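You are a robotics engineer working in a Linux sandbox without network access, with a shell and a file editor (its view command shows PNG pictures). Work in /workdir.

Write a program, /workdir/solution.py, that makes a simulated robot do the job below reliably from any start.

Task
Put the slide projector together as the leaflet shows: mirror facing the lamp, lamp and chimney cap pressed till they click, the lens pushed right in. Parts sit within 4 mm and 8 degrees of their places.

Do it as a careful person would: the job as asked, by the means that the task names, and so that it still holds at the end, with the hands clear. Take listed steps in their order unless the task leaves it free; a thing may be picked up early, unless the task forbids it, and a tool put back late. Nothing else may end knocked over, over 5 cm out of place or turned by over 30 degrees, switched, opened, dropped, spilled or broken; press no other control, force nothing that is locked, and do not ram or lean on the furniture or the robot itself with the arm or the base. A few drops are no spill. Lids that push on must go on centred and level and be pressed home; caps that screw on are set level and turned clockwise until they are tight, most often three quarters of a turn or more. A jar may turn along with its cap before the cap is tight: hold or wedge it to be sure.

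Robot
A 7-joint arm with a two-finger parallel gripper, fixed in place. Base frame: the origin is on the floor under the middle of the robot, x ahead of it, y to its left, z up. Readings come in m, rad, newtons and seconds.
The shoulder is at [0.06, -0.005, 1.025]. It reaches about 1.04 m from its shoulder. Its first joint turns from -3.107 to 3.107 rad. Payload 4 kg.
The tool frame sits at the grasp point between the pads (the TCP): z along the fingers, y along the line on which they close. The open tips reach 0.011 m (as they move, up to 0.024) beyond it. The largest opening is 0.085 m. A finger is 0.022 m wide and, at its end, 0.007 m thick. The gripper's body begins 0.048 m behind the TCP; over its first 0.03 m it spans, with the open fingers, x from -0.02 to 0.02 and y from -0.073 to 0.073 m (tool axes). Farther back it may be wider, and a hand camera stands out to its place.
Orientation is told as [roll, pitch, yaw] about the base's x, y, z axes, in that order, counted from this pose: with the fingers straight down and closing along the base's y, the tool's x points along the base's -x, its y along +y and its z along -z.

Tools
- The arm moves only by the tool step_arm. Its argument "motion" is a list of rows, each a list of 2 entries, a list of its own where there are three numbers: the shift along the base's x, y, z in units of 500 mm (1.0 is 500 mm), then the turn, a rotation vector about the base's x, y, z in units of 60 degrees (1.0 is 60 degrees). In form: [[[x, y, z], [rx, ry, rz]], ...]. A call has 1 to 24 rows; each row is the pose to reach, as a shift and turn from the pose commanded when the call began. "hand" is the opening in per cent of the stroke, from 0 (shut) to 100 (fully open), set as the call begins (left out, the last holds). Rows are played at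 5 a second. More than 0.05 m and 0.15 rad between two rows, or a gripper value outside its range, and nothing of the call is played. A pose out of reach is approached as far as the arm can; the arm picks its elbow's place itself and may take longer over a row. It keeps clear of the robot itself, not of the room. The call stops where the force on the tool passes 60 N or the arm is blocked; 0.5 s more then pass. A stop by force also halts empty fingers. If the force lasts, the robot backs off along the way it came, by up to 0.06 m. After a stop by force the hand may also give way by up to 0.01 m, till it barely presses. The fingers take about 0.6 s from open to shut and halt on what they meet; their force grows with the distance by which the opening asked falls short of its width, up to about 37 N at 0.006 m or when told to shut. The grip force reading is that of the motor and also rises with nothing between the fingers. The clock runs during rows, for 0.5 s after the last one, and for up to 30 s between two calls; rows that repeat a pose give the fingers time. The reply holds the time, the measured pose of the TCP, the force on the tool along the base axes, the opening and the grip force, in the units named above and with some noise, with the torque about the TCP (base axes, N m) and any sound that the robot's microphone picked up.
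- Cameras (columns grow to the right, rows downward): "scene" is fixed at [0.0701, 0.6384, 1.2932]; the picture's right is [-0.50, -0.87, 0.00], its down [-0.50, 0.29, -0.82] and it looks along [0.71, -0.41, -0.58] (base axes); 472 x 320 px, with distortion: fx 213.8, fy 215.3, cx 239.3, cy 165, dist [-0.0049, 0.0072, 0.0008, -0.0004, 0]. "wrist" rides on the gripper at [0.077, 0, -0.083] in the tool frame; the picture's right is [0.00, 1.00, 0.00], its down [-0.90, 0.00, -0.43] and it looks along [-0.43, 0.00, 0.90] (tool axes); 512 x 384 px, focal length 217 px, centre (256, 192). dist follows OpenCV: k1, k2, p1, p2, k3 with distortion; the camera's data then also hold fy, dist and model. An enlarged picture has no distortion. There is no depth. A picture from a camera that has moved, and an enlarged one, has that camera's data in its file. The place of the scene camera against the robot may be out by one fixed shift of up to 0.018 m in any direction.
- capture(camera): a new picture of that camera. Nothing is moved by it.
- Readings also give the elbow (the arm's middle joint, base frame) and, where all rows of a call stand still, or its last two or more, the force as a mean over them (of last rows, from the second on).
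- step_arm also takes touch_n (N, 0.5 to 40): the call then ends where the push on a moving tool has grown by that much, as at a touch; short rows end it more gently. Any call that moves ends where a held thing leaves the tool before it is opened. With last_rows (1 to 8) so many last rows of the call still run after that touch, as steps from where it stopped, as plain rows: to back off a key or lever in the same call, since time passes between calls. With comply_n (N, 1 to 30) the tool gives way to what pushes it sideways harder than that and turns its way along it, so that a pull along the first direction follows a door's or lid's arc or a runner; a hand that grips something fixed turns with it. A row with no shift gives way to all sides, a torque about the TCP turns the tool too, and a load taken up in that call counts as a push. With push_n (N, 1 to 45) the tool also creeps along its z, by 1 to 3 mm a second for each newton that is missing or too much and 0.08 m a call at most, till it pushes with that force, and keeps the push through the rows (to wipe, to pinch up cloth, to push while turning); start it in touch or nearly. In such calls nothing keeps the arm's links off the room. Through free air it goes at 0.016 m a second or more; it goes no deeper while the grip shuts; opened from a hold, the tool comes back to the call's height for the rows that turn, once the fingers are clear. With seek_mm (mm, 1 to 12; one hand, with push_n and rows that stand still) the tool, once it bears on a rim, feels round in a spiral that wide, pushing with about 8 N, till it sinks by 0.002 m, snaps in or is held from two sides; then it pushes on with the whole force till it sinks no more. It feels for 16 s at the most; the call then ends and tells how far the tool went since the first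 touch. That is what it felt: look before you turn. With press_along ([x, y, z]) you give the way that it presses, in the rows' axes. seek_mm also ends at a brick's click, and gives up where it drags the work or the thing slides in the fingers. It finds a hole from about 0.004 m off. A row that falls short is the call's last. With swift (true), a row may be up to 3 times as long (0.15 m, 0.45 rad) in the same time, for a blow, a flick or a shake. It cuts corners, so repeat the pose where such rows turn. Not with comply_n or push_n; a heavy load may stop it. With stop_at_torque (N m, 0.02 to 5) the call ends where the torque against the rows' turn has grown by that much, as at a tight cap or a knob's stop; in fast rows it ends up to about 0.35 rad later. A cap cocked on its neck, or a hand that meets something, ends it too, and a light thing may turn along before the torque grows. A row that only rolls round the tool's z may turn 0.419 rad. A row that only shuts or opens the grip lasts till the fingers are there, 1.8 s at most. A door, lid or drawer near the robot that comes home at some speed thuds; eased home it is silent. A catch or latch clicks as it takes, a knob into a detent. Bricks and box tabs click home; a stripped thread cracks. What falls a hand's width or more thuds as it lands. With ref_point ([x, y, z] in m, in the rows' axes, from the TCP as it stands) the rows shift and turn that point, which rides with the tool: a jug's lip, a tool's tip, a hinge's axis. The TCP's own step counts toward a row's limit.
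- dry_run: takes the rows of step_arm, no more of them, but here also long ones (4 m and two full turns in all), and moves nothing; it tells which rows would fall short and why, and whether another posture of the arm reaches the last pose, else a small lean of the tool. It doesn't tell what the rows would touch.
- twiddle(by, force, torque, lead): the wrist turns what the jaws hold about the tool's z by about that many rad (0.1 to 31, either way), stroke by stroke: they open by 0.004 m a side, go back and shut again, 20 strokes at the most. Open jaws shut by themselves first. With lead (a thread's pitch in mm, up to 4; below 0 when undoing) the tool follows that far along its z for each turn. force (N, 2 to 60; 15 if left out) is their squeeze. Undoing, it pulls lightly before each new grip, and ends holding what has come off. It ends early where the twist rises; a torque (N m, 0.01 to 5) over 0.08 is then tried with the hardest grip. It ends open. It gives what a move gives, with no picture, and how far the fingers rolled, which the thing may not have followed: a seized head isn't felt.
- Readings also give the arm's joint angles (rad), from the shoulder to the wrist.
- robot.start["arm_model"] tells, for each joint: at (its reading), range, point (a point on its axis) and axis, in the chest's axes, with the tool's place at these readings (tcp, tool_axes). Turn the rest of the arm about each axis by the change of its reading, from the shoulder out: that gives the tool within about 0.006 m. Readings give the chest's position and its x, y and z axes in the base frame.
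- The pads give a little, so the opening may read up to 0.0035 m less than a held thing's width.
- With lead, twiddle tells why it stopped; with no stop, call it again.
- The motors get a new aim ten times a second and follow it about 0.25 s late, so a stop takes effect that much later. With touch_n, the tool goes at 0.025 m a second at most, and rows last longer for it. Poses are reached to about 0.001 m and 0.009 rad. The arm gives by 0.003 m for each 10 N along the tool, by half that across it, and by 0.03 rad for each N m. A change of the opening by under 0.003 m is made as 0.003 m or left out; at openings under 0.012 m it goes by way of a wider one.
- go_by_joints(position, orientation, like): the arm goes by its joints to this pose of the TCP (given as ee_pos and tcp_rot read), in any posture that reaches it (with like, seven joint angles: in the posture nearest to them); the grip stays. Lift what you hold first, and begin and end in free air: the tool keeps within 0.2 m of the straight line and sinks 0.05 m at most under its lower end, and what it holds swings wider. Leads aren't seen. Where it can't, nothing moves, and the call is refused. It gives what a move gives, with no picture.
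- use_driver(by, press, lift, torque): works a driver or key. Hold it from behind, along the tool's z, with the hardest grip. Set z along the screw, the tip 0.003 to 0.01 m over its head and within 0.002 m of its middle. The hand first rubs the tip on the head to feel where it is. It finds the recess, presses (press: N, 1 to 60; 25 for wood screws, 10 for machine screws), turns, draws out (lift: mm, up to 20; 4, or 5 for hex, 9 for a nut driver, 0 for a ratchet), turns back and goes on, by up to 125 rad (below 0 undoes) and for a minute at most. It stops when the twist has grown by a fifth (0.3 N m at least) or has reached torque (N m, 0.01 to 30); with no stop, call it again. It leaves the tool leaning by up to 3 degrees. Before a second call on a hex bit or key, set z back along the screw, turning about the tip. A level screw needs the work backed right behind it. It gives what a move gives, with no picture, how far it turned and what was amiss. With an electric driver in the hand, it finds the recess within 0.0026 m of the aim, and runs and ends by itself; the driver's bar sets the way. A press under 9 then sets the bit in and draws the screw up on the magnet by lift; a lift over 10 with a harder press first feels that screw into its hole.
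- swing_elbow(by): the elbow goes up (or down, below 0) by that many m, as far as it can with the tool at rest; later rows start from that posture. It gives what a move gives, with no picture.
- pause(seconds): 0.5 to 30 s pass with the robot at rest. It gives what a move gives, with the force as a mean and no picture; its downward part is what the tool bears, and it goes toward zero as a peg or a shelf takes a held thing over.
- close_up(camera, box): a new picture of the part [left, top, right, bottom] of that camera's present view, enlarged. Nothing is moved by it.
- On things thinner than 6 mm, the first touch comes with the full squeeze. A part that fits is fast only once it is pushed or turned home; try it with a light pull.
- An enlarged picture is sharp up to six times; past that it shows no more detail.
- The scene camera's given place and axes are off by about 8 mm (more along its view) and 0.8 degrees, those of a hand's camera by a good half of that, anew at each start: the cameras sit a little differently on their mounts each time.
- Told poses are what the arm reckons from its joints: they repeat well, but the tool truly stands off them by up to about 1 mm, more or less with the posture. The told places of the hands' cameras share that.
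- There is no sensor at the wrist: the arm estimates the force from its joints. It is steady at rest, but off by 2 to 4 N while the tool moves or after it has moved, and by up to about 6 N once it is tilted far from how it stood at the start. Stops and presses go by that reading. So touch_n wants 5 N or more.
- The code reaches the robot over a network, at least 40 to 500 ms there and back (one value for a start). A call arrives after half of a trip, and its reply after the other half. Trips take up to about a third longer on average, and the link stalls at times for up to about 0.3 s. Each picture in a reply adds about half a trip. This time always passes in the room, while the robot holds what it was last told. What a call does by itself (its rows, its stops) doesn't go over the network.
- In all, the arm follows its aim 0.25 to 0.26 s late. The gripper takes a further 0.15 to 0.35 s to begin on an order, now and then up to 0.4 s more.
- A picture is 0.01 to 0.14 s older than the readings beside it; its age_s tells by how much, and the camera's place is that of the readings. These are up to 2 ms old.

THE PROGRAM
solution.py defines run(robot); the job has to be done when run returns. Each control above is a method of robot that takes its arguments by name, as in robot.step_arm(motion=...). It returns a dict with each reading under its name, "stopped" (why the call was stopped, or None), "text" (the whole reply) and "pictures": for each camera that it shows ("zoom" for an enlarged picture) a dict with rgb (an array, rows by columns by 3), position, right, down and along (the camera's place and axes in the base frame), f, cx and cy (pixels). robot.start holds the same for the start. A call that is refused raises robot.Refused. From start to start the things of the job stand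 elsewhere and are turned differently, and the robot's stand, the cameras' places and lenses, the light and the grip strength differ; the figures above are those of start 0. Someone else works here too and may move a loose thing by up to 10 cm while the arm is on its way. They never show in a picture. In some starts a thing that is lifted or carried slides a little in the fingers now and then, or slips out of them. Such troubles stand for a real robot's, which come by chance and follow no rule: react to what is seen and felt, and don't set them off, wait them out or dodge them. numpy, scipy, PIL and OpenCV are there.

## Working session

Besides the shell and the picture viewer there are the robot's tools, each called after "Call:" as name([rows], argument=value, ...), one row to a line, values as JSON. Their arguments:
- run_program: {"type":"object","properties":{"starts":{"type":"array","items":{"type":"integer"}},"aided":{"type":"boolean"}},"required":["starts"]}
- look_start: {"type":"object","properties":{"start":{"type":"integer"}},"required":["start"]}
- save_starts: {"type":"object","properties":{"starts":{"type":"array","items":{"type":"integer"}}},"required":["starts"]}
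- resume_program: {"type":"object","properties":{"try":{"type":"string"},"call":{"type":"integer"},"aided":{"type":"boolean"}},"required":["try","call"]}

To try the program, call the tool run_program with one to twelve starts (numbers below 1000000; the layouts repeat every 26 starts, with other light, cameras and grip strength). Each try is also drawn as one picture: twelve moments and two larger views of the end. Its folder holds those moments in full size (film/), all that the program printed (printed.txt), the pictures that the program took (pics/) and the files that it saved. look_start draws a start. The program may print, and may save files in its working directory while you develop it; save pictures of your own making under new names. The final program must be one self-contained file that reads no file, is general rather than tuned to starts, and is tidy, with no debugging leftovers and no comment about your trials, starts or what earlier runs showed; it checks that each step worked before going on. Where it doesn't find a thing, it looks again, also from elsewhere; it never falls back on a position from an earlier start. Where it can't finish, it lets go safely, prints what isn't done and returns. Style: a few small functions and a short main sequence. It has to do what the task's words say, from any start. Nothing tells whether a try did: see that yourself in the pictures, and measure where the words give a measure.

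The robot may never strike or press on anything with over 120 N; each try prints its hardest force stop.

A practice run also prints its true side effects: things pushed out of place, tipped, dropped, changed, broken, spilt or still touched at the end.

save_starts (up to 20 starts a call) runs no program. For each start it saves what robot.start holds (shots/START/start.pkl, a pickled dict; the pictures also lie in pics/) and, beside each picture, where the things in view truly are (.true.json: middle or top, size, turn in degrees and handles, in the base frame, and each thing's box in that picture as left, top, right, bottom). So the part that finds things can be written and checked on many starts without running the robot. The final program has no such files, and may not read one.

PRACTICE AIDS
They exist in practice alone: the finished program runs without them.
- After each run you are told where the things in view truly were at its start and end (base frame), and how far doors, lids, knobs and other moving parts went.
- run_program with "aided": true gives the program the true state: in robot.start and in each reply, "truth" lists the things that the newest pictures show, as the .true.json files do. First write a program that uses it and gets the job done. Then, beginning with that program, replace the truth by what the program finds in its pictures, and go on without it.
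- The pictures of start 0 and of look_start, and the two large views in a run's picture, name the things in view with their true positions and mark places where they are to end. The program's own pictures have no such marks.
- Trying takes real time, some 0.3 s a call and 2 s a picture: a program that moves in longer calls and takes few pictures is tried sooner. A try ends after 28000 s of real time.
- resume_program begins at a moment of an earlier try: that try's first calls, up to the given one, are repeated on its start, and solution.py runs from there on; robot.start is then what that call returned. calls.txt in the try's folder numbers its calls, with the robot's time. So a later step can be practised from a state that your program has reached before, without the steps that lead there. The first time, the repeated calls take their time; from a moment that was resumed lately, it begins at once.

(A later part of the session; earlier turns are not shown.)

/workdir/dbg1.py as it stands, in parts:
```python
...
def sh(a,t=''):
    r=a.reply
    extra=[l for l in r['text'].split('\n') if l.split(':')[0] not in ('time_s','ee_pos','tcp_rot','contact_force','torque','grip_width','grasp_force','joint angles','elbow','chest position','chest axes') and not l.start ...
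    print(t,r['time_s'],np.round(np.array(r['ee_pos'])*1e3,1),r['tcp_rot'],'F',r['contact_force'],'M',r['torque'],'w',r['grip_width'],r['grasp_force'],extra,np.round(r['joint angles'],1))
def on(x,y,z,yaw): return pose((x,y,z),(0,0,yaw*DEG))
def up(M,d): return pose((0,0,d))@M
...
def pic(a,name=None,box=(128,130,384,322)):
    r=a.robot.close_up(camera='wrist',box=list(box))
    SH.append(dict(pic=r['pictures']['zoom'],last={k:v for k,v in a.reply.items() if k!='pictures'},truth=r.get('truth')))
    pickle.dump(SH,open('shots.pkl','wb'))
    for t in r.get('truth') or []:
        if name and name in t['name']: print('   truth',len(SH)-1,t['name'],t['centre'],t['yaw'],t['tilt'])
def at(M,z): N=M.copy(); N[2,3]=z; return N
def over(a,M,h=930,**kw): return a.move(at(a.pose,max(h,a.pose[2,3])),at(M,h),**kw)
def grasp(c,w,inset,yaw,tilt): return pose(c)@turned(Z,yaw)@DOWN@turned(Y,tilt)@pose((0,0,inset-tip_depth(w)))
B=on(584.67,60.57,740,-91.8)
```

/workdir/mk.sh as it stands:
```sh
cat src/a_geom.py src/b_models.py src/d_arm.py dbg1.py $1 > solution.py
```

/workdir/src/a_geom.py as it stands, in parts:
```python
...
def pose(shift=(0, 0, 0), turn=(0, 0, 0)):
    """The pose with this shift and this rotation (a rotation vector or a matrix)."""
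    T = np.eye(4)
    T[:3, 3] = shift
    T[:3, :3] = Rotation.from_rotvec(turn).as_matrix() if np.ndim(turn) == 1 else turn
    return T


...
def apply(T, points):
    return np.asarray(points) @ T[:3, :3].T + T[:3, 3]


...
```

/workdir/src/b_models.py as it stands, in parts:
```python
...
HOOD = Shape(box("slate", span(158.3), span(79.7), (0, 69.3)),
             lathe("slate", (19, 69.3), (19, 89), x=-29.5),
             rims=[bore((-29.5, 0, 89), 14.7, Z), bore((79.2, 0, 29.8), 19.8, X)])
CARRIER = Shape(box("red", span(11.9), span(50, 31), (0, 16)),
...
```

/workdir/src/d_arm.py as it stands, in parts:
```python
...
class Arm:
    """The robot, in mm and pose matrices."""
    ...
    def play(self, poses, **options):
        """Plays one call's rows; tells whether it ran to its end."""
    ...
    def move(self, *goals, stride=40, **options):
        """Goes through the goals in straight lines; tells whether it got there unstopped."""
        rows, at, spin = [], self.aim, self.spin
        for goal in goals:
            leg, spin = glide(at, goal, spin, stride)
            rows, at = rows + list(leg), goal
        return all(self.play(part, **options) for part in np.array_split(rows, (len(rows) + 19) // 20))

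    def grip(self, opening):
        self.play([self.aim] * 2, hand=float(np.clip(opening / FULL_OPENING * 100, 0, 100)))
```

View /workdir/m1.png

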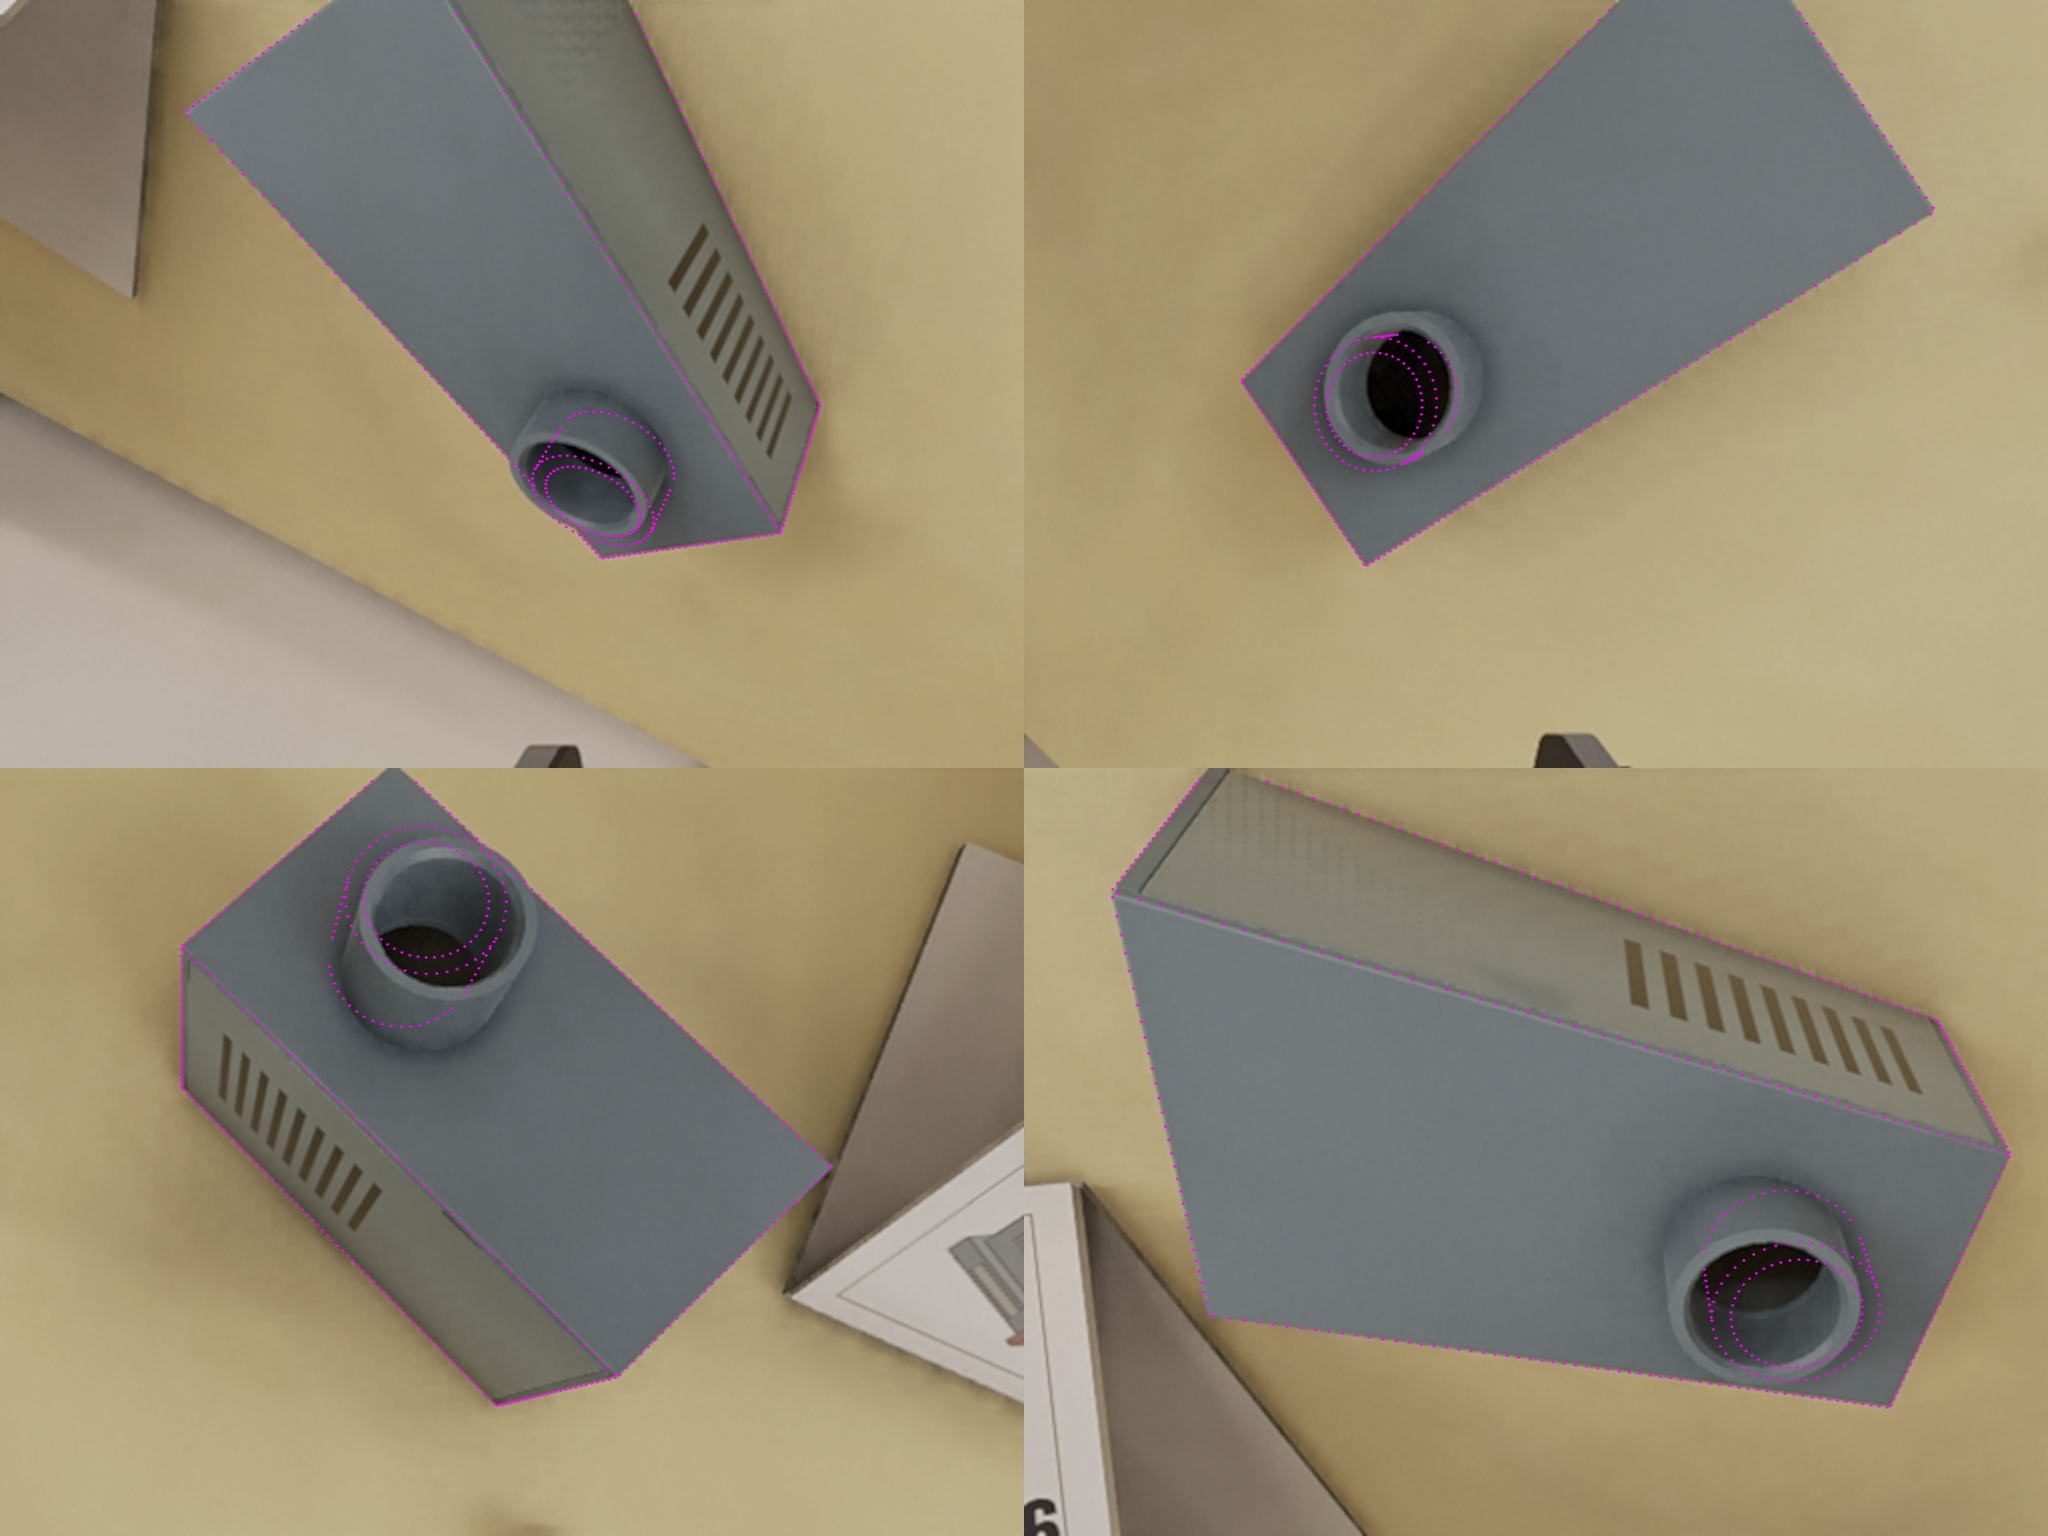

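```bash
cd /workdir && sed -i 's/lathe("slate", (19, 69.3), (19, 89), x=-29.5)/lathe("slate", (18.1, 69.3), (18.1, 89.4), x=-29.6)/; s/bore((-29.5, 0, 89), 14.7, Z)/bore((-29.6, 0, 89.4), 15.5, Z)/' src/b_models.py && cat > e2.py <<'E'
def pick(a,P,g,w,gap=10,lift=70):
    G=P@g
    over(a,G,hand=min(100,(w+gap)/.853)); a.move(up(G,50)); pic(a); a.move(up(G,25)); a.move(G,touch_n=10); 
    a.grip(0); sh(a,'grip'); pic(a); H=inv(a.pose)@P
    a.move(up(a.pose,25),stride=8); a.move(up(a.pose,lift)); pic(a); sh(a,'lifted'); return H
def place(a,Tg,H,depth,name,w,gap=8,h=940,push=(8,15),out=Z,hov=30):
    G=Tg@inv(H); o=lambda d: pose(out*d)@G
    over(a,o(depth+hov),h); a.move(o(depth+hov)); pic(a)
    a.move(o(depth+4)); pic(a,name); a.move(o(-5),touch_n=8); sh(a,'down'); print(apply(inv(Tg),(a.pose@H)[:3,3]).round(1)); pic(a,name)
    for f in push:
        a.play([a.aim]*8,push_n=f,press_along=list(-out)); sh(a,f'push{f}'); print(apply(inv(Tg),(a.pose@H)[:3,3]).round(1)); pic(a,name)
        if 'heard' in a.reply['text']: break
    a.grip(w+gap); a.move(up(a.pose,60)); pic(a,name)
def run(robot):
    a=Arm(robot)
    G=B@pose((-2,0,8))@grasp((0,0,70),0,0,0,0)
    a.grip(0); a.move(up(G,9))
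    for f in (6,12,20):
        a.play([a.aim]*8,push_n=f,press_along=[0,0,-1]); sh(a,f'push{f}'); pic(a,'filter')
    a.move(at(a.pose,930))
    H=pick(a,on(762.66,324.65,740,-112.2),grasp((-29.6,0,80),36,6,315,15),36,14,lift=80)
    place(a,B@pose((-36.5,0,24)),H,8,'hood',36,14,h=960,hov=60,push=(8,))
    H=pick(a,on(510,-132.5,740,-91.8),grasp((0,0,13),48,8,0,0),48,14)
    place(a,B@pose((-66,0,24+90-7.5)),H,8,'cap',48,14,push=(10,20,30,45))
    H=pick(a,on(507.46,-248.9,744,-84.06),grasp((0,0,50),24,8,0,0),24,10)
    place(a,B@pose((66,-31,8)),H,16,'carrier',24,10,h=960)
    H=pick(a,on(523.06,-292.96,744,-84),grasp((0,0,45),3,6,270,0),3,8)
    place(a,B@pose((66,0,8+21)),H,37,'slide',3,6,h=960,push=(6,),hov=15)
    H=pick(a,on(527.1,-330.73,744,-84),grasp((0,0,45),3,6,270,0),3,8)
    place(a,B@pose((66,-62,8+21)),H,37,'slide',3,6,h=960,push=(6,),hov=15)
    H=pick(a,on(530.08,-359.2,780.5,-84),grasp((52,0,0),40,9,0,0),40,14)
    place(a,B@pose((125-38.5,0,53.5)),H,39,'projection',40,14,h=960,push=(8,15,25),out=B[:3,0],hov=10)
E
sh mk.sh e2.py
```

```text
(no output)
```

Call:
resume_program(try="runs/013_start13", call=134, aided=true)

```text
start 13: the program crashed; ended at 203 s after 18 calls; force stops 0; side effects: sp hood is still touched; picture: runs/014_start13/film.png
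truly, at the start (base frame, m): projector base middle [0.585, 0.061, 0.782], turned -92.0 degrees; lamp mirror middle [0.462, 0.38, 0.779], turned -88.0 degrees; condenser lens middle [0.461, 0.418, 0.779], turned -88.0 degrees; heat filter middle [0.465, 0.304, 0.779], turned -88.0 degrees; condenser lens middle [0.464, 0.342, 0.779], turned -88.0 degrees; lamp hood middle [0.763, 0.326, 0.785], turned -112.0 degrees; slide carrier middle [0.507, -0.249, 0.773], turned -84.0 degrees; mountain slide middle [0.523, -0.293, 0.769], turned -84.0 degrees; mountain slide middle [0.527, -0.331, 0.769], turned -84.0 degrees; projection lens middle [0.533, -0.388, 0.781], turned -84.0 degrees; projector lamp middle [0.617, 0.228, 0.753], turned -83.0 degrees; chimney cap middle [0.51, -0.132, 0.751], turned 87.0 degrees; optics block middle [0.463, 0.346, 0.75], turned -88.0 degrees
truly, at the end (base frame, m): projector base middle [0.585, 0.061, 0.782], turned -92.0 degrees; lamp mirror middle [0.588, 0.161, 0.784], turned -92.0 degrees; condenser lens middle [0.585, 0.09, 0.784], turned -92.0 degrees; heat filter middle [0.585, 0.063, 0.784], turned -92.0 degrees; condenser lens middle [0.583, 0.035, 0.784], turned -92.0 degrees; lamp hood middle [0.763, 0.324, 0.859], turned -112.0 degrees; slide carrier middle [0.507, -0.249, 0.773], turned -84.0 degrees; mountain slide middle [0.523, -0.293, 0.769], turned -84.0 degrees; mountain slide middle [0.527, -0.331, 0.769], turned -84.0 degrees; projection lens middle [0.533, -0.388, 0.781], turned -84.0 degrees; projector lamp middle [0.587, 0.127, 0.784], turned 104.0 degrees; chimney cap middle [0.51, -0.132, 0.751], turned 87.0 degrees; optics block middle [0.463, 0.346, 0.75], turned -88.0 degrees; projector leaflet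 middle [0.864, -0.02, 0.873], turned -91.0 degrees
push6 179.0 [584.8  62.8 848.1] [-0.002, -0.002, -1.599] F [0.8, 0.6, 5.5] M [-0.03, 0.03, 0.18] w 0.0 28.8 ['mean force: [0.44, 0.58, 4.91]'] [ 0.1  0.7 -0.1  1.5  0.1  0.9  1.4]
   truth 0 heat filter [0.585, 0.063, 0.789] -92.0 0
push12 181.8 [585.   62.5 842.9] [0.005, -0.002, -1.6] F [0.0, 0.5, 10.1] M [-0.05, 0.02, 0.21] w 0.0 28.9 ['mean force: [0.0, 0.44, 9.3]'] [ 0.1  0.7 -0.1  1.5  0.1  0.9  1.3]
   truth 1 heat filter [0.586, 0.063, 0.784] -92.0 1
push20 184.5 [584.9  62.4 842.8] [0.005, -0.002, -1.6] F [-3.6, 0.2, 19.4] M [-0.06, 0.12, 0.22] w 0.0 25.8 ['mean force: [-3.34, 0.17, 18.83]'] [ 0.1  0.7 -0.1  1.5  0.1  0.9  1.3]
   truth 2 heat filter [0.585, 0.063, 0.784] -92.0 1
grip 198.3 [770.5 350.3 835.8] [-0.004, 0.255, -2.746] F [0.0, 2.0, 1.2] M [0.01, 0.02, 0.05] w 0.0403 35.7 ['mean force: [-0.1, 2.38, 1.42]'] [ 0.6  1.3  0.8  0.4 -0.8  1.3  0.1]
Traceback (most recent call last):
  File "solution.py", line 341, in run
    H=pick(a,on(762.66,324.65,740,-112.2),grasp((-29.6,0,80),36,6,315,15),36,14,lift=80)
  File "solution.py", line 325, in pick
    a.move(up(a.pose,25),stride=8); a.move(up(a.pose,lift)); pic(a); sh(a,'lifted'); return H
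                                    ~~~~~~^^^^^^^^^^^^^^^^^
  File "solution.py", line 298, in move
    return all(self.play(part, **options) for part in np.array_split(rows, (len(rows) + 19) // 20))
  File "solution.py", line 298, in <genexpr>
    return all(self.play(part, **options) for part in np.array_split(rows, (len(rows) + 19) // 20))
               ~~~~~~~~~^^^^^^^^^^^^^^^^^
  File "solution.py", line 289, in play
    raise Trouble("a pose was out of reach")
<run_path>.Trouble: a pose was out of reach
```

```bash
cd /workdir && python - <<'E'
s=open('e2.py').read()
s=s.replace("36,14,lift=80)","36,14,lift=30); a.move(pose((-70,-30,70))@a.pose)")
open('e2.py','w').write(s)
E
sh mk.sh e2.py
```

```text
(no output)
```

Call:
resume_program(try="runs/013_start13", call=134, aided=true)

```text
start 13: the program ran to its end; ended at 373 s after 152 calls; force stops 0; side effects: none; picture: runs/015_start13/film.png
truly, at the start (base frame, m): projector base middle [0.585, 0.061, 0.782], turned -92.0 degrees; lamp mirror middle [0.462, 0.38, 0.779], turned -88.0 degrees; condenser lens middle [0.461, 0.418, 0.779], turned -88.0 degrees; heat filter middle [0.465, 0.304, 0.779], turned -88.0 degrees; condenser lens middle [0.464, 0.342, 0.779], turned -88.0 degrees; lamp hood middle [0.763, 0.326, 0.785], turned -112.0 degrees; slide carrier middle [0.507, -0.249, 0.773], turned -84.0 degrees; mountain slide middle [0.523, -0.293, 0.769], turned -84.0 degrees; mountain slide middle [0.527, -0.331, 0.769], turned -84.0 degrees; projection lens middle [0.533, -0.388, 0.781], turned -84.0 degrees; projector lamp middle [0.617, 0.228, 0.753], turned -83.0 degrees; chimney cap middle [0.51, -0.132, 0.751], turned 87.0 degrees; optics block middle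 [0.463, 0.346, 0.75], turned -88.0 degrees
truly, at the end (base frame, m): projector base middle [0.587, 0.087, 0.782], turned -92.0 degrees; condenser lens middle [0.585, 0.061, 0.784], turned -92.0 degrees; lamp hood middle [0.588, 0.124, 0.809], turned -92.0 degrees; slide carrier middle [0.508, -0.249, 0.773], turned -84.0 degrees; mountain slide middle [0.584, 0.015, 0.77], turned -92.0 degrees; mountain slide middle [0.453, -0.03, 0.741], turned 88.0 degrees; projection lens middle [0.583, -0.027, 0.793], turned -92.0 degrees; chimney cap middle [0.589, 0.154, 0.858], turned 86.0 degrees; projector leaflet middle [0.864, -0.02, 0.873], turned -91.0 degrees; slide block middle [0.526, -0.322, 0.754], turned -84.0 degrees; optics block middle [0.463, 0.346, 0.75], turned -88.0 degrees
 -3.7 826.6] [0.003, -0.005, 3.11] F [0.6, 0.0, 2.1] M [0.0, -0.03, 0.06] w 0.0029 31.1 [] [ 0.6  0.9  1.1  1.8 -0.9  1.1  0.7]
[ 0.4 -0.5 -5. ]
   truth 43 slide carrier [0.508, -0.249, 0.773] -84.0 0
   truth 43 mountain slide [0.582, -0.011, 0.77] -92.0 28
   truth 43 mountain slide [0.52, -0.004, 0.789] -92.0 0
   truth 43 slide block [0.526, -0.322, 0.754] -84.0 0
push6 334.4 [519.9  -3.8 826.6] [0.003, -0.003, 3.11] F [-0.6, 0.2, 5.9] M [-0.1, -0.05, 0.03] w 0.0029 30.8 ['mean force: [-0.58, 0.12, 5.71]'] [ 0.6  0.9  1.1  1.8 -0.9  1.1  0.7]
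[ 0.5 -0.3 -5. ]
   truth 44 slide carrier [0.508, -0.249, 0.773] -84.0 0
   truth 44 mountain slide [0.582, -0.011, 0.77] -92.0 28
   truth 44 mountain slide [0.52, -0.004, 0.789] -92.0 0
   truth 44 slide block [0.526, -0.322, 0.754] -84.0 0
   truth 45 slide carrier [0.508, -0.249, 0.773] -84.0 0
   truth 45 mountain slide [0.582, -0.011, 0.77] -92.0 28
   truth 45 mountain slide [0.453, -0.03, 0.741] 88.0 90
   truth 45 slide block [0.526, -0.322, 0.754] -84.0 0
grip 348.4 [ 535.2 -410.9  794.3] [0.0, -0.002, -1.469] F [0.6, 1.3, 0.8] M [-0.22, 0.16, 0.22] w 0.0395 36.3 ['mean force: [0.65, 1.37, 0.93]'] [-0.5  1.   0.6  1.1 -0.6  1.2  2.7]
lifted 351.7 [ 534.9 -410.2  889.1] [-0.002, -0.002, -1.471] F [1.1, 1.0, -0.3] M [-0.28, 0.0, 0.14] w 0.0395 36.0 [] [-0.5  0.9  0.6  1.  -0.5  1.3  2.7]
   truth 50 projection lens [0.58, -0.098, 0.794] -92.0 0
down 360.9 [580.  -76.3 807.3] [0.003, -0.007, -1.607] F [1.0, -6.0, -3.8] M [0.17, -0.06, 0.2] w 0.0395 35.8 [] [ 0.2  0.8  0.6  1.6 -0.6  0.9  2.1]
[-1.4  0.1 -0.3]
   truth 51 projection lens [0.581, -0.053, 0.794] -92.0 0
push8 363.6 [580.  -76.3 807.4] [0.003, -0.007, -1.607] F [0.2, -7.6, -2.3] M [0.19, -0.06, 0.24] w 0.0395 35.4 ['mean force: [0.37, -7.39, -2.58]'] [ 0.2  0.8  0.6  1.6 -0.6  0.9  2.1]
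[-1.4  0.1 -0.2]
   truth 52 projection lens [0.581, -0.053, 0.794] -92.0 0
push15 366.4 [580.  -76.1 807.4] [0.003, -0.012, -1.609] F [-0.3, -14.7, -2.9] M [0.11, -0.09, 0.38] w 0.0395 35.9 ['mean force: [0.11, -13.71, -2.84]'] [ 0.2  0.8  0.6  1.6 -0.6  0.9  2.1]
[-1.6  0.2 -0.4]
   truth 53 projection lens [0.581, -0.053, 0.794] -92.0 0
push25 369.1 [581.2 -49.9 808.6] [0.005, -0.017, -1.613] F [0.4, -12.9, -0.3] M [-0.13, 0.04, 0.27] w 0.04 35.7 ['mean force: [-0.09, -13.14, -1.45]'] [ 0.3  0.8  0.6  1.6 -0.6  0.9  2.1]
[-27.7   0.8   0.5]
   truth 54 projection lens [0.582, -0.027, 0.795] -92.0 0
   truth 55 projection lens [0.583, -0.027, 0.793] -92.0 1
```

```bash
cd /workdir && grep -v "block" runs/015_start13/printed.txt | sed -n '7,62p' | sed "s/; the commanded pose.*//; s/'mean force[^']*'//; s/\[[ 0-9.-]*\]$//" | cut -c1-190; python - <<'E'
import pickle,cv2,numpy as np
S=pickle.load(open('/workdir/runs/015_start13/shots.pkl','rb'))
ims=[]
for i in (3,4,6,7,9,12,15,19,20,21,25,31,50,51,55):
    im=cv2.resize(S[i]['pic']['rgb'][...,::-1],(320,240),interpolation=cv2.INTER_AREA); cv2.putText(im,str(i),(2,14),0,.5,(0,0,255)); ims.append(im)
cv2.imwrite('/workdir/m1.png',np.vstack([np.hstack(ims[i:i+5]) for i in (0,5,10)]))
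E
```

```text
grip 198.7 [769.9 350.  835.1] [-0.002, 0.257, -2.744] F [1.0, 0.0, -0.4] M [0.08, 0.11, 0.1] w 0.0403 35.9 [] 
lifted 202.0 [770.8 349.  888.8] [-0.002, 0.251, -2.744] F [-0.2, 2.6, -0.5] M [-0.18, -0.06, -0.09] w 0.0403 35.7 [] 
   truth 7 lamp hood [0.586, 0.097, 0.82] -92.0 0
down 211.4 [583.8 123.6 859.2] [-0.003, 0.257, -2.391] F [-1.4, 0.5, 0.2] M [-0.14, -0.18, -0.04] w 0.0403 35.7 ["stopped in row 1: the force on the tool changed by as much as was asked

   truth 8 lamp hood [0.586, 0.098, 0.809] -92.0 0
push8 214.1 [583.7 123.6 859. ] [-0.002, 0.261, -2.389] F [-3.4, 0.0, 7.7] M [0.21, 0.13, 0.13] w 0.0403 36.0 [] 

   truth 9 lamp hood [0.586, 0.098, 0.809] -92.0 0
   truth 10 lamp hood [0.586, 0.098, 0.809] -92.0 0
grip 227.5 [ 510.4 -132.8  767. ] [-0.002, -0.002, -1.601] F [1.9, 1.1, 2.1] M [-0.13, 0.29, 0.05] w 0.0481 35.8 [] 
lifted 230.5 [ 510.3 -132.4  862.2] [-0.003, -0.005, -1.601] F [0.6, 2.0, -0.9] M [-0.43, -0.03, 0.19] w 0.0481 36.0 [] 
   truth 15 chimney cap [0.586, 0.126, 0.87] 86.0 0
down 238.0 [587.1 126.1 874.5] [-0.005, -0.005, -1.601] F [-0.3, 2.4, 1.5] M [-0.29, -0.13, 0.06] w 0.0481 35.6 ["stopped in row 1: the force on the tool changed by as much as was asked

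   truth 16 chimney cap [0.587, 0.126, 0.859] 86.0 0
push10 240.8 [587.6 126.3 874.3] [-0.002, -0.002, -1.599] F [-1.2, 2.5, 8.9] M [-0.24, -0.1, 0.06] w 0.0481 35.5 [] 

   truth 17 chimney cap [0.588, 0.127, 0.859] 87.0 0
push20 243.5 [587.7 126.2 873.9] [0.0, 0.0, -1.599] F [-4.3, 2.3, 19.1] M [-0.27, -0.04, 0.07] w 0.0481 35.5 [] 

   truth 18 chimney cap [0.588, 0.127, 0.859] 87.0 0
push30 246.3 [587.  126.2 871.9] [0.0, 0.0, -1.599] F [-7.4, 0.3, 30.7] M [-0.09, 0.18, 0.06] w 0.0481 36.0 [, 'heard: snap'] 

   truth 19 chimney cap [0.587, 0.127, 0.858] 86.0 0
   truth 20 chimney cap [0.587, 0.127, 0.858] 87.0 0
grip 259.1 [ 508.  -248.8  825.7] [-0.002, -0.002, -1.471] F [-0.6, 0.1, 0.9] M [0.04, -0.11, 0.18] w 0.0 27.3 [] 
lifted 263.0 [ 508.3 -249.4  919.1] [-0.002, -0.002, -1.47] F [0.8, 1.9, -0.6] M [-0.38, 0.08, 0.05] w 0.0 27.0 [] 
   truth 25 slide carrier [0.508, -0.249, 0.773] -84.0 0
down 271.7 [552.3  -4.8 824.7] [-0.005, -0.003, -1.602] F [0.9, 1.4, 1.9] M [-0.26, 0.1, 0.11] w 0.0 27.2 [] 

   truth 26 slide carrier [0.508, -0.249, 0.773] -84.0 0
push8 274.4 [552.2  -5.2 809.6] [-0.005, -0.003, -1.602] F [1.6, 1.0, -0.7] M [-0.09, 0.14, 0.11] w 0.0 27.4 [] 

   truth 27 slide carrier [0.508, -0.249, 0.773] -84.0 0
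push15 277.1 [552.5  -5.1 787.6] [-0.002, 0.0, -1.602] F [-3.0, 2.5, 13.9] M [-0.37, 0.29, 0.16] w 0.0 27.2 [] 

   truth 28 slide carrier [0.508, -0.249, 0.773] -84.0 0
   truth 29 slide carrier [0.508, -0.249, 0.773] -84.0 0
grip 290.3 [ 522.9 -292.5  806.9] [0.003, -0.005, -3.037] F [-1.1, 0.9, 2.4] M [-0.18, -0.27, 0.07] w 0.0029 30.1 [] 
lifted 293.5 [ 523.2 -292.   901.9] [0.003, -0.005, -3.037] F [0.0, 1.6, -2.0] M [-0.23, -0.02, 0.17] w 0.0029 31.0 [] 
   truth 34 slide carrier [0.508, -0.249, 0.773] -84.0 0
   truth 34 mountain slide [0.582, -0.005, 0.834] -92.0 0
   truth 34 mountain slide [0.527, -0.33, 0.769] -84.0 0
down 302.4 [582.   -4.8 826.5] [0.0, -0.009, 3.109] F [0.2, 0.3, -0.6] M [-0.03, -0.11, 0.05] w 0.0029 31.4 [] 

   truth 35 slide carrier [0.508, -0.249, 0.773] -84.0 0
   truth 35 mountain slide [0.582, -0.005, 0.789] -92.0 0
   truth 35 mountain slide [0.527, -0.33, 0.769] -84.0 0
push6 305.1 [583.1  -5.6 815.4] [-0.004, -0.005, 3.108] F [0.2, 0.9, 6.3] M [-0.13, 0.14, 0.0] w 0.0029 30.7 [] 

   truth 36 slide carrier [0.508, -0.249, 0.773] -84.0 0
   truth 36 mountain slide [0.583, -0.005, 0.778] -92.0 0
   truth 36 mountain slide [0.527, -0.33, 0.769] -84.0 0
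   truth 37 slide carrier [0.508, -0.249, 0.773] -84.0 0
   truth 37 mountain slide [0.582, -0.011, 0.77] -92.0 28
```

View /workdir/m1.png

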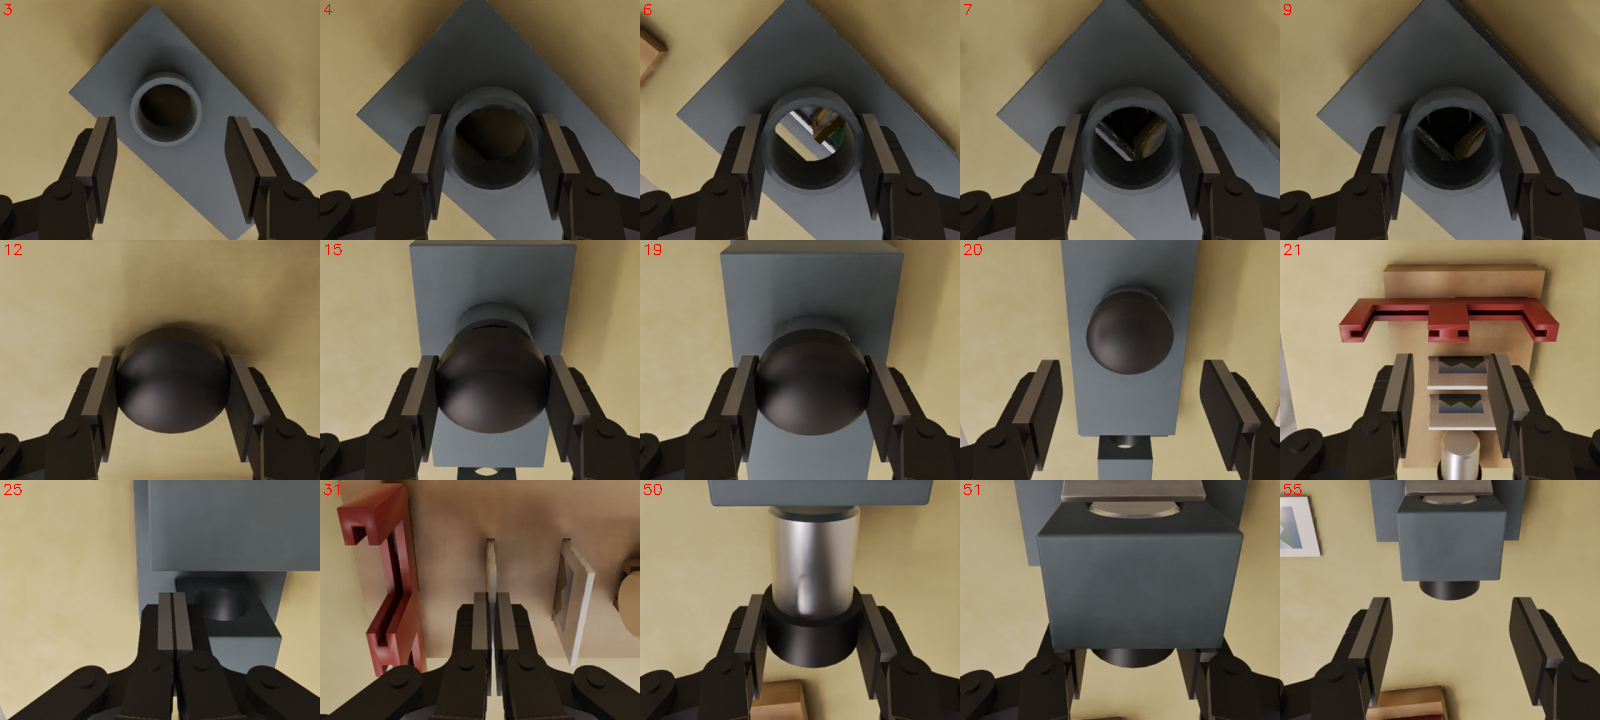

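```bash
cd /workdir && python - <<'E'
import pickle,cv2,numpy as np
S=pickle.load(open('/workdir/runs/015_start13/shots.pkl','rb'))
ims=[S[i]['pic']['rgb'][...,::-1] for i in (21,22,4)]
for i in (21,22): print(S[i]['last']['text'])
cv2.imwrite('/workdir/m1.png',np.hstack(ims))
E
grep -n "" runs/015_start13/calls.txt | sed -n '196,212p'
```

```text
time_s: 254.3
ee_pos: [0.5077, -0.2488, 0.8599]
tcp_rot: [-0.002, -0.002, -1.471]
contact_force: [0.3, 2.3, -0.3]
torque: [-0.4, 0.06, 0.11]
grip_width: 0.0341
grasp_force: 0.1
joint angles: [-0.072, 0.756, 0.747, 1.56, -0.564, 1.052, 2.639]
elbow: [0.3511, -0.0281, 1.3281]
joints allow a turn about the tool's z of: [6.109, -1.745]
chest position: [0.0, 0.0002, 1.0247]
chest axes: [[1.0, 0.0, 0.0], [0.0, 1.0, 0.0], [0.0, 0.0, 1.0]]
time_s: 259.1
ee_pos: [0.508, -0.2488, 0.8257]
tcp_rot: [-0.002, -0.002, -1.471]
contact_force: [-0.6, 0.1, 0.9]
mean force: [-0.14, 0.71, 0.78]
torque: [0.04, -0.11, 0.18]
grip_width: 0.0
grasp_force: 27.3
joint angles: [-0.096, 0.799, 0.7, 1.593, -0.59, 0.97, 2.66]
elbow: [0.3619, -0.036, 1.3149]
joints allow a turn about the tool's z of: [6.109, -1.745]
chest position: [0.0, 0.0002, 1.0247]
chest axes: [[1.0, 0.0, 0.0], [0.0, 1.0, 0.0], [0.0, 0.0, 1.0]]
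196:196 255.7 s step_arm
197:197 257.4 s step_arm
198:198 259.1 s step_arm
199:199 259.4 s close_up
200:200 261.1 s step_arm
201:201 263.0 s step_arm
202:202 263.3 s close_up
203:203 266.7 s step_arm
204:204 268.2 s step_arm
205:205 268.4 s close_up
206:206 269.5 s step_arm
207:207 269.8 s close_up
208:208 271.7 s step_arm
209:209 271.9 s close_up
210:210 274.4 s step_arm
211:211 274.6 s close_up
212:212 277.1 s step_arm
```

View /workdir/m1.png

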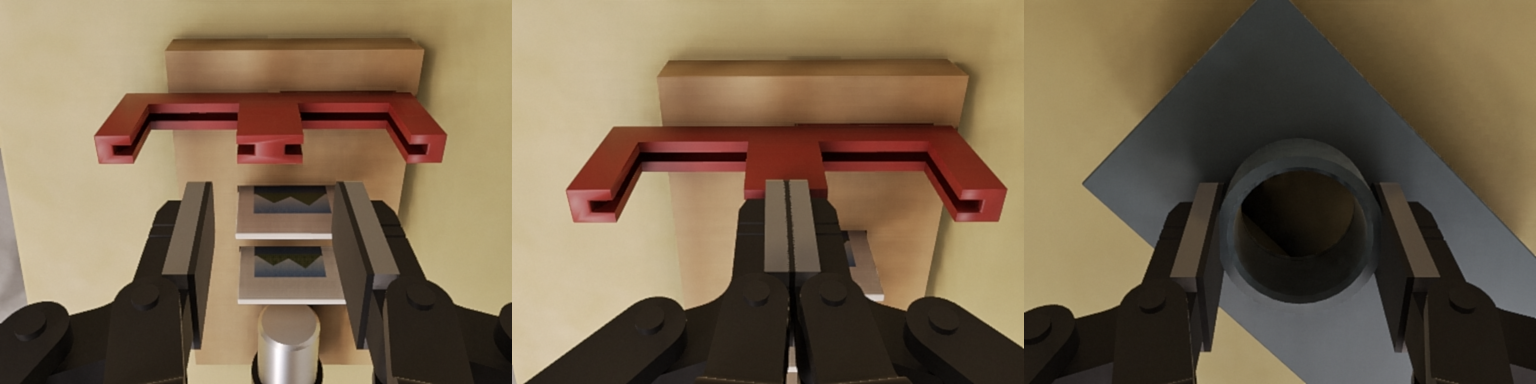

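```bash
cd /workdir && sed -n '188,195p' runs/015_start13/calls.txt; python - <<'E'
s=open('e2.py').read()
s=s[:s.index('def run')]+'''def run(robot):
    a=Arm(robot)
    H=pick(a,on(507.46,-248.9,744,-84.06),grasp((0,-4,52),12,6,270,0),12,8)
    place(a,B@pose((66,-31,8)),H,16,'carrier',12,4,h=960)
    H=pick(a,on(523.06,-292.96,744,-84),grasp((0,0,46),3,5,270,0),3,8)
    place(a,B@pose((66,0,8+21)),H,37,'slide',3,6,h=960,push=(6,10),hov=15)
    H=pick(a,on(527.1,-330.73,744,-84),grasp((0,0,46),3,5,270,0),3,8)
    place(a,B@pose((66,-62,8+21)),H,37,'slide',3,6,h=960,push=(6,10),hov=15)
    a.move(up(B@grasp((0,0,0),3,5,180,0),200)); pic(a,'slide')
'''
s=s.replace("print(apply(inv(Tg),(a.pose@H)[:3,3]).round(1))","print('  at',apply(inv(Tg),(a.pose@H)[:3,3]).round(1))")
open('e2.py','w').write(s)
E
sed -i "s/print('   truth'/print('   T'/; s/if name and name in t\['name'\]/if name and name in t['name'] and 'block' not in t['name']/" dbg1.py
cat >> dbg1.py <<'E'
import atexit,builtins,io
_log=open('log.txt','w')
def print(*a,**k): builtins.print(*a,file=_log,flush=True,**k)
E
sh mk.sh e2.py
```

```text
188 246.3 s step_arm
189 246.6 s close_up
190 248.7 s step_arm
191 249.8 s step_arm
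192 250.1 s close_up
193 253.2 s step_arm
194 254.3 s step_arm
195 254.6 s close_up
```

Call:
resume_program(try="runs/015_start13", call=191, aided=true)

```text
start 13: the program ran to its end; ended at 351 s after 74 calls; force stops 0; side effects: none; picture: runs/016_start13/film.png
truly, at the start (base frame, m): projector base middle [0.585, 0.061, 0.782], turned -92.0 degrees; lamp mirror middle [0.462, 0.38, 0.779], turned -88.0 degrees; condenser lens middle [0.461, 0.418, 0.779], turned -88.0 degrees; heat filter middle [0.465, 0.304, 0.779], turned -88.0 degrees; condenser lens middle [0.464, 0.342, 0.779], turned -88.0 degrees; lamp hood middle [0.763, 0.326, 0.785], turned -112.0 degrees; slide carrier middle [0.507, -0.249, 0.773], turned -84.0 degrees; mountain slide middle [0.523, -0.293, 0.769], turned -84.0 degrees; mountain slide middle [0.527, -0.331, 0.769], turned -84.0 degrees; projection lens middle [0.533, -0.388, 0.781], turned -84.0 degrees; projector lamp middle [0.617, 0.228, 0.753], turned -83.0 degrees; chimney cap middle [0.51, -0.132, 0.751], turned 87.0 degrees; optics block middle [0.463, 0.346, 0.75], turned -88.0 degrees
truly, at the end (base frame, m): projector base middle [0.585, 0.061, 0.782], turned -92.0 degrees; lamp hood middle [0.586, 0.098, 0.809], turned -92.0 degrees; slide carrier middle [0.552, -0.004, 0.777], turned -92.0 degrees; mountain slide middle [0.583, -0.005, 0.794], turned -92.0 degrees; mountain slide middle [0.521, -0.003, 0.794], turned -92.0 degrees; projection lens middle [0.533, -0.388, 0.781], turned -84.0 degrees; chimney cap middle [0.587, 0.127, 0.858], turned 87.0 degrees; projector leaflet middle [0.864, -0.02, 0.873], turned -91.0 degrees; optics block middle [0.463, 0.346,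 0.75], turned -88.0 degrees; slide block middle [0.526, -0.322, 0.754], turned -84.0 degrees
```

```bash
cd /workdir && cat runs/016_start13/log.txt | sed "s/; the commanded pose.*//; s/'mean force[^']*'//; s/\[[ 0-9.-]*\] \[[ 0-9.-]*\]$//" | cut -c1-170
```

```text
grip 260.5 [ 503.3 -249.4  815.4] [0.002, -0.004, -3.04] F [0.3, 0.9, 0.9] M [-0.22, 0.22, -0.02] w 0.012 35.1 
lifted 263.7 [ 503.9 -248.5  910.8] [0.0, -0.004, -3.04] F [-0.1, 1.5, -2.2] M [-0.25, -0.07, 0.02] w 0.012 35.8 
   T 4 slide carrier [0.551, -0.004, 0.797] -92.0 0
down 271.8 [548.   -4.7 819.5] [0.002, -0.005, 3.108] F [-0.4, 2.9, 0.2] M [-0.52, -0.13, 0.14] w 0.012 35.9 ["stopped in row 1: the force on the tool changed by as much 
  at [0.3 0.5 0.1]
   T 5 slide carrier [0.552, -0.005, 0.777] -92.0 0
push8 274.5 [548.1  -4.7 819.5] [0.002, -0.005, 3.108] F [-0.6, 2.2, 7.5] M [-0.53, 0.03, 0.15] w 0.012 36.0 
  at [0.3 0.6 0.1]
   T 6 slide carrier [0.552, -0.005, 0.777] -92.0 0
push15 277.3 [548.2  -4.7 819.4] [0.002, -0.002, 3.109] F [-3.6, 2.7, 16.1] M [-0.55, 0.11, 0.17] w 0.012 35.6 
  at [0.3 0.9 0. ]
   T 7 slide carrier [0.552, -0.005, 0.777] -92.0 0
   T 8 slide carrier [0.552, -0.005, 0.777] -92.0 0
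grip 291.3 [ 523.3 -292.1  809.4] [-0.004, -0.002, -3.038] F [1.3, 0.6, 1.6] M [-0.26, 0.2, 0.13] w 0.0029 30.7 
lifted 295.3 [ 523.4 -291.9  903.8] [-0.004, -0.003, -3.038] F [0.9, 1.2, -0.6] M [-0.13, -0.02, 0.01] w 0.0029 30.4 
   T 13 slide carrier [0.552, -0.005, 0.777] -92.0 0
   T 13 mountain slide [0.582, -0.005, 0.834] -92.0 0
   T 13 mountain slide [0.527, -0.33, 0.769] -84.0 0
down 304.0 [582.5  -5.3 834.5] [-0.002, -0.004, 3.109] F [1.3, 1.4, 0.5] M [-0.14, 0.26, 0.12] w 0.0029 31.2 ["stopped in row 2: the force on the tool changed by as much 
  at [ 0.9 -0.6  0.1]
   T 14 slide carrier [0.551, -0.004, 0.777] -92.0 0
   T 14 mountain slide [0.582, -0.005, 0.794] -92.0 0
   T 14 mountain slide [0.527, -0.33, 0.769] -84.0 0
push6 306.7 [583.8  -4.9 834.1] [-0.003, -0.004, 3.11] F [-1.9, 2.1, 6.7] M [-0.1, 0.11, 0.12] w 0.0029 30.4 
  at [ 0.4  0.7 -0.3]
   T 15 slide carrier [0.551, -0.004, 0.777] -92.0 0
   T 15 mountain slide [0.583, -0.005, 0.794] -92.0 0
   T 15 mountain slide [0.527, -0.33, 0.769] -84.0 0
push10 309.4 [583.9  -5.2 834.1] [-0.005, -0.004, 3.11] F [-1.0, 2.5, 10.0] M [-0.08, 0.18, 0.13] w 0.0029 30.9 
  at [ 0.5  0.8 -0.3]
   T 16 slide carrier [0.551, -0.004, 0.777] -92.0 0
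   T 16 mountain slide [0.583, -0.005, 0.794] -92.0 0
   T 16 mountain slide [0.527, -0.33, 0.769] -84.0 0
   T 17 slide carrier [0.551, -0.004, 0.777] -92.0 0
   T 17 mountain slide [0.583, -0.005, 0.794] -92.0 0
   T 17 mountain slide [0.527, -0.33, 0.769] -84.0 0
grip 323.9 [ 526.9 -331.2  809.8] [-0.002, -0.005, -3.032] F [2.3, -0.4, -1.2] M [0.13, 0.3, 0.04] w 0.0029 30.7 
lifted 327.7 [ 527.4 -331.1  904.1] [-0.002, -0.005, -3.032] F [1.8, 0.9, 0.2] M [-0.22, 0.31, 0.18] w 0.0029 31.0 
   T 22 slide carrier [0.551, -0.004, 0.777] -92.0 0
   T 22 mountain slide [0.583, -0.005, 0.794] -92.0 0
   T 22 mountain slide [0.52, -0.004, 0.835] -92.0 0
down 337.8 [519.7  -3.7 834.8] [-0.003, -0.007, 3.112] F [1.7, -0.2, 1.8] M [0.01, 0.04, 0.12] w 0.0029 30.4 ["stopped in row 2: the force on the tool changed by as much 
  at [-0.2 -0.8  0. ]
   T 23 slide carrier [0.551, -0.004, 0.777] -92.0 0
   T 23 mountain slide [0.583, -0.005, 0.794] -92.0 0
   T 23 mountain slide [0.519, -0.003, 0.794] -92.0 1
push6 340.5 [520.3  -4.3 834.8] [-0.005, -0.005, 3.112] F [0.9, 1.7, 6.5] M [-0.1, 0.14, 0.12] w 0.0029 30.2 
  at [ 0.2 -0.1  0. ]
   T 24 slide carrier [0.551, -0.004, 0.777] -92.0 0
   T 24 mountain slide [0.583, -0.005, 0.794] -92.0 0
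   T 24 mountain slide [0.52, -0.004, 0.794] -92.0 1
push10 343.2 [520.8  -4.5 834.7] [-0.005, -0.003, 3.112] F [0.4, 2.0, 9.9] M [-0.13, 0.22, 0.1] w 0.0029 31.0 
  at [ 0.4  0.6 -0.1]
   T 25 slide carrier [0.552, -0.004, 0.777] -92.0 0
   T 25 mountain slide [0.583, -0.005, 0.794] -92.0 0
   T 25 mountain slide [0.521, -0.004, 0.794] -92.0 1
   T 26 slide carrier [0.552, -0.004, 0.777] -92.0 0
   T 26 mountain slide [0.583, -0.005, 0.794] -92.0 0
   T 26 mountain slide [0.521, -0.003, 0.794] -92.0 1
   T 27 slide carrier [0.552, -0.004, 0.777] -92.0 0
   T 27 mountain slide [0.583, -0.005, 0.794] -92.0 0
   T 27 mountain slide [0.521, -0.003, 0.794] -92.0 1
```

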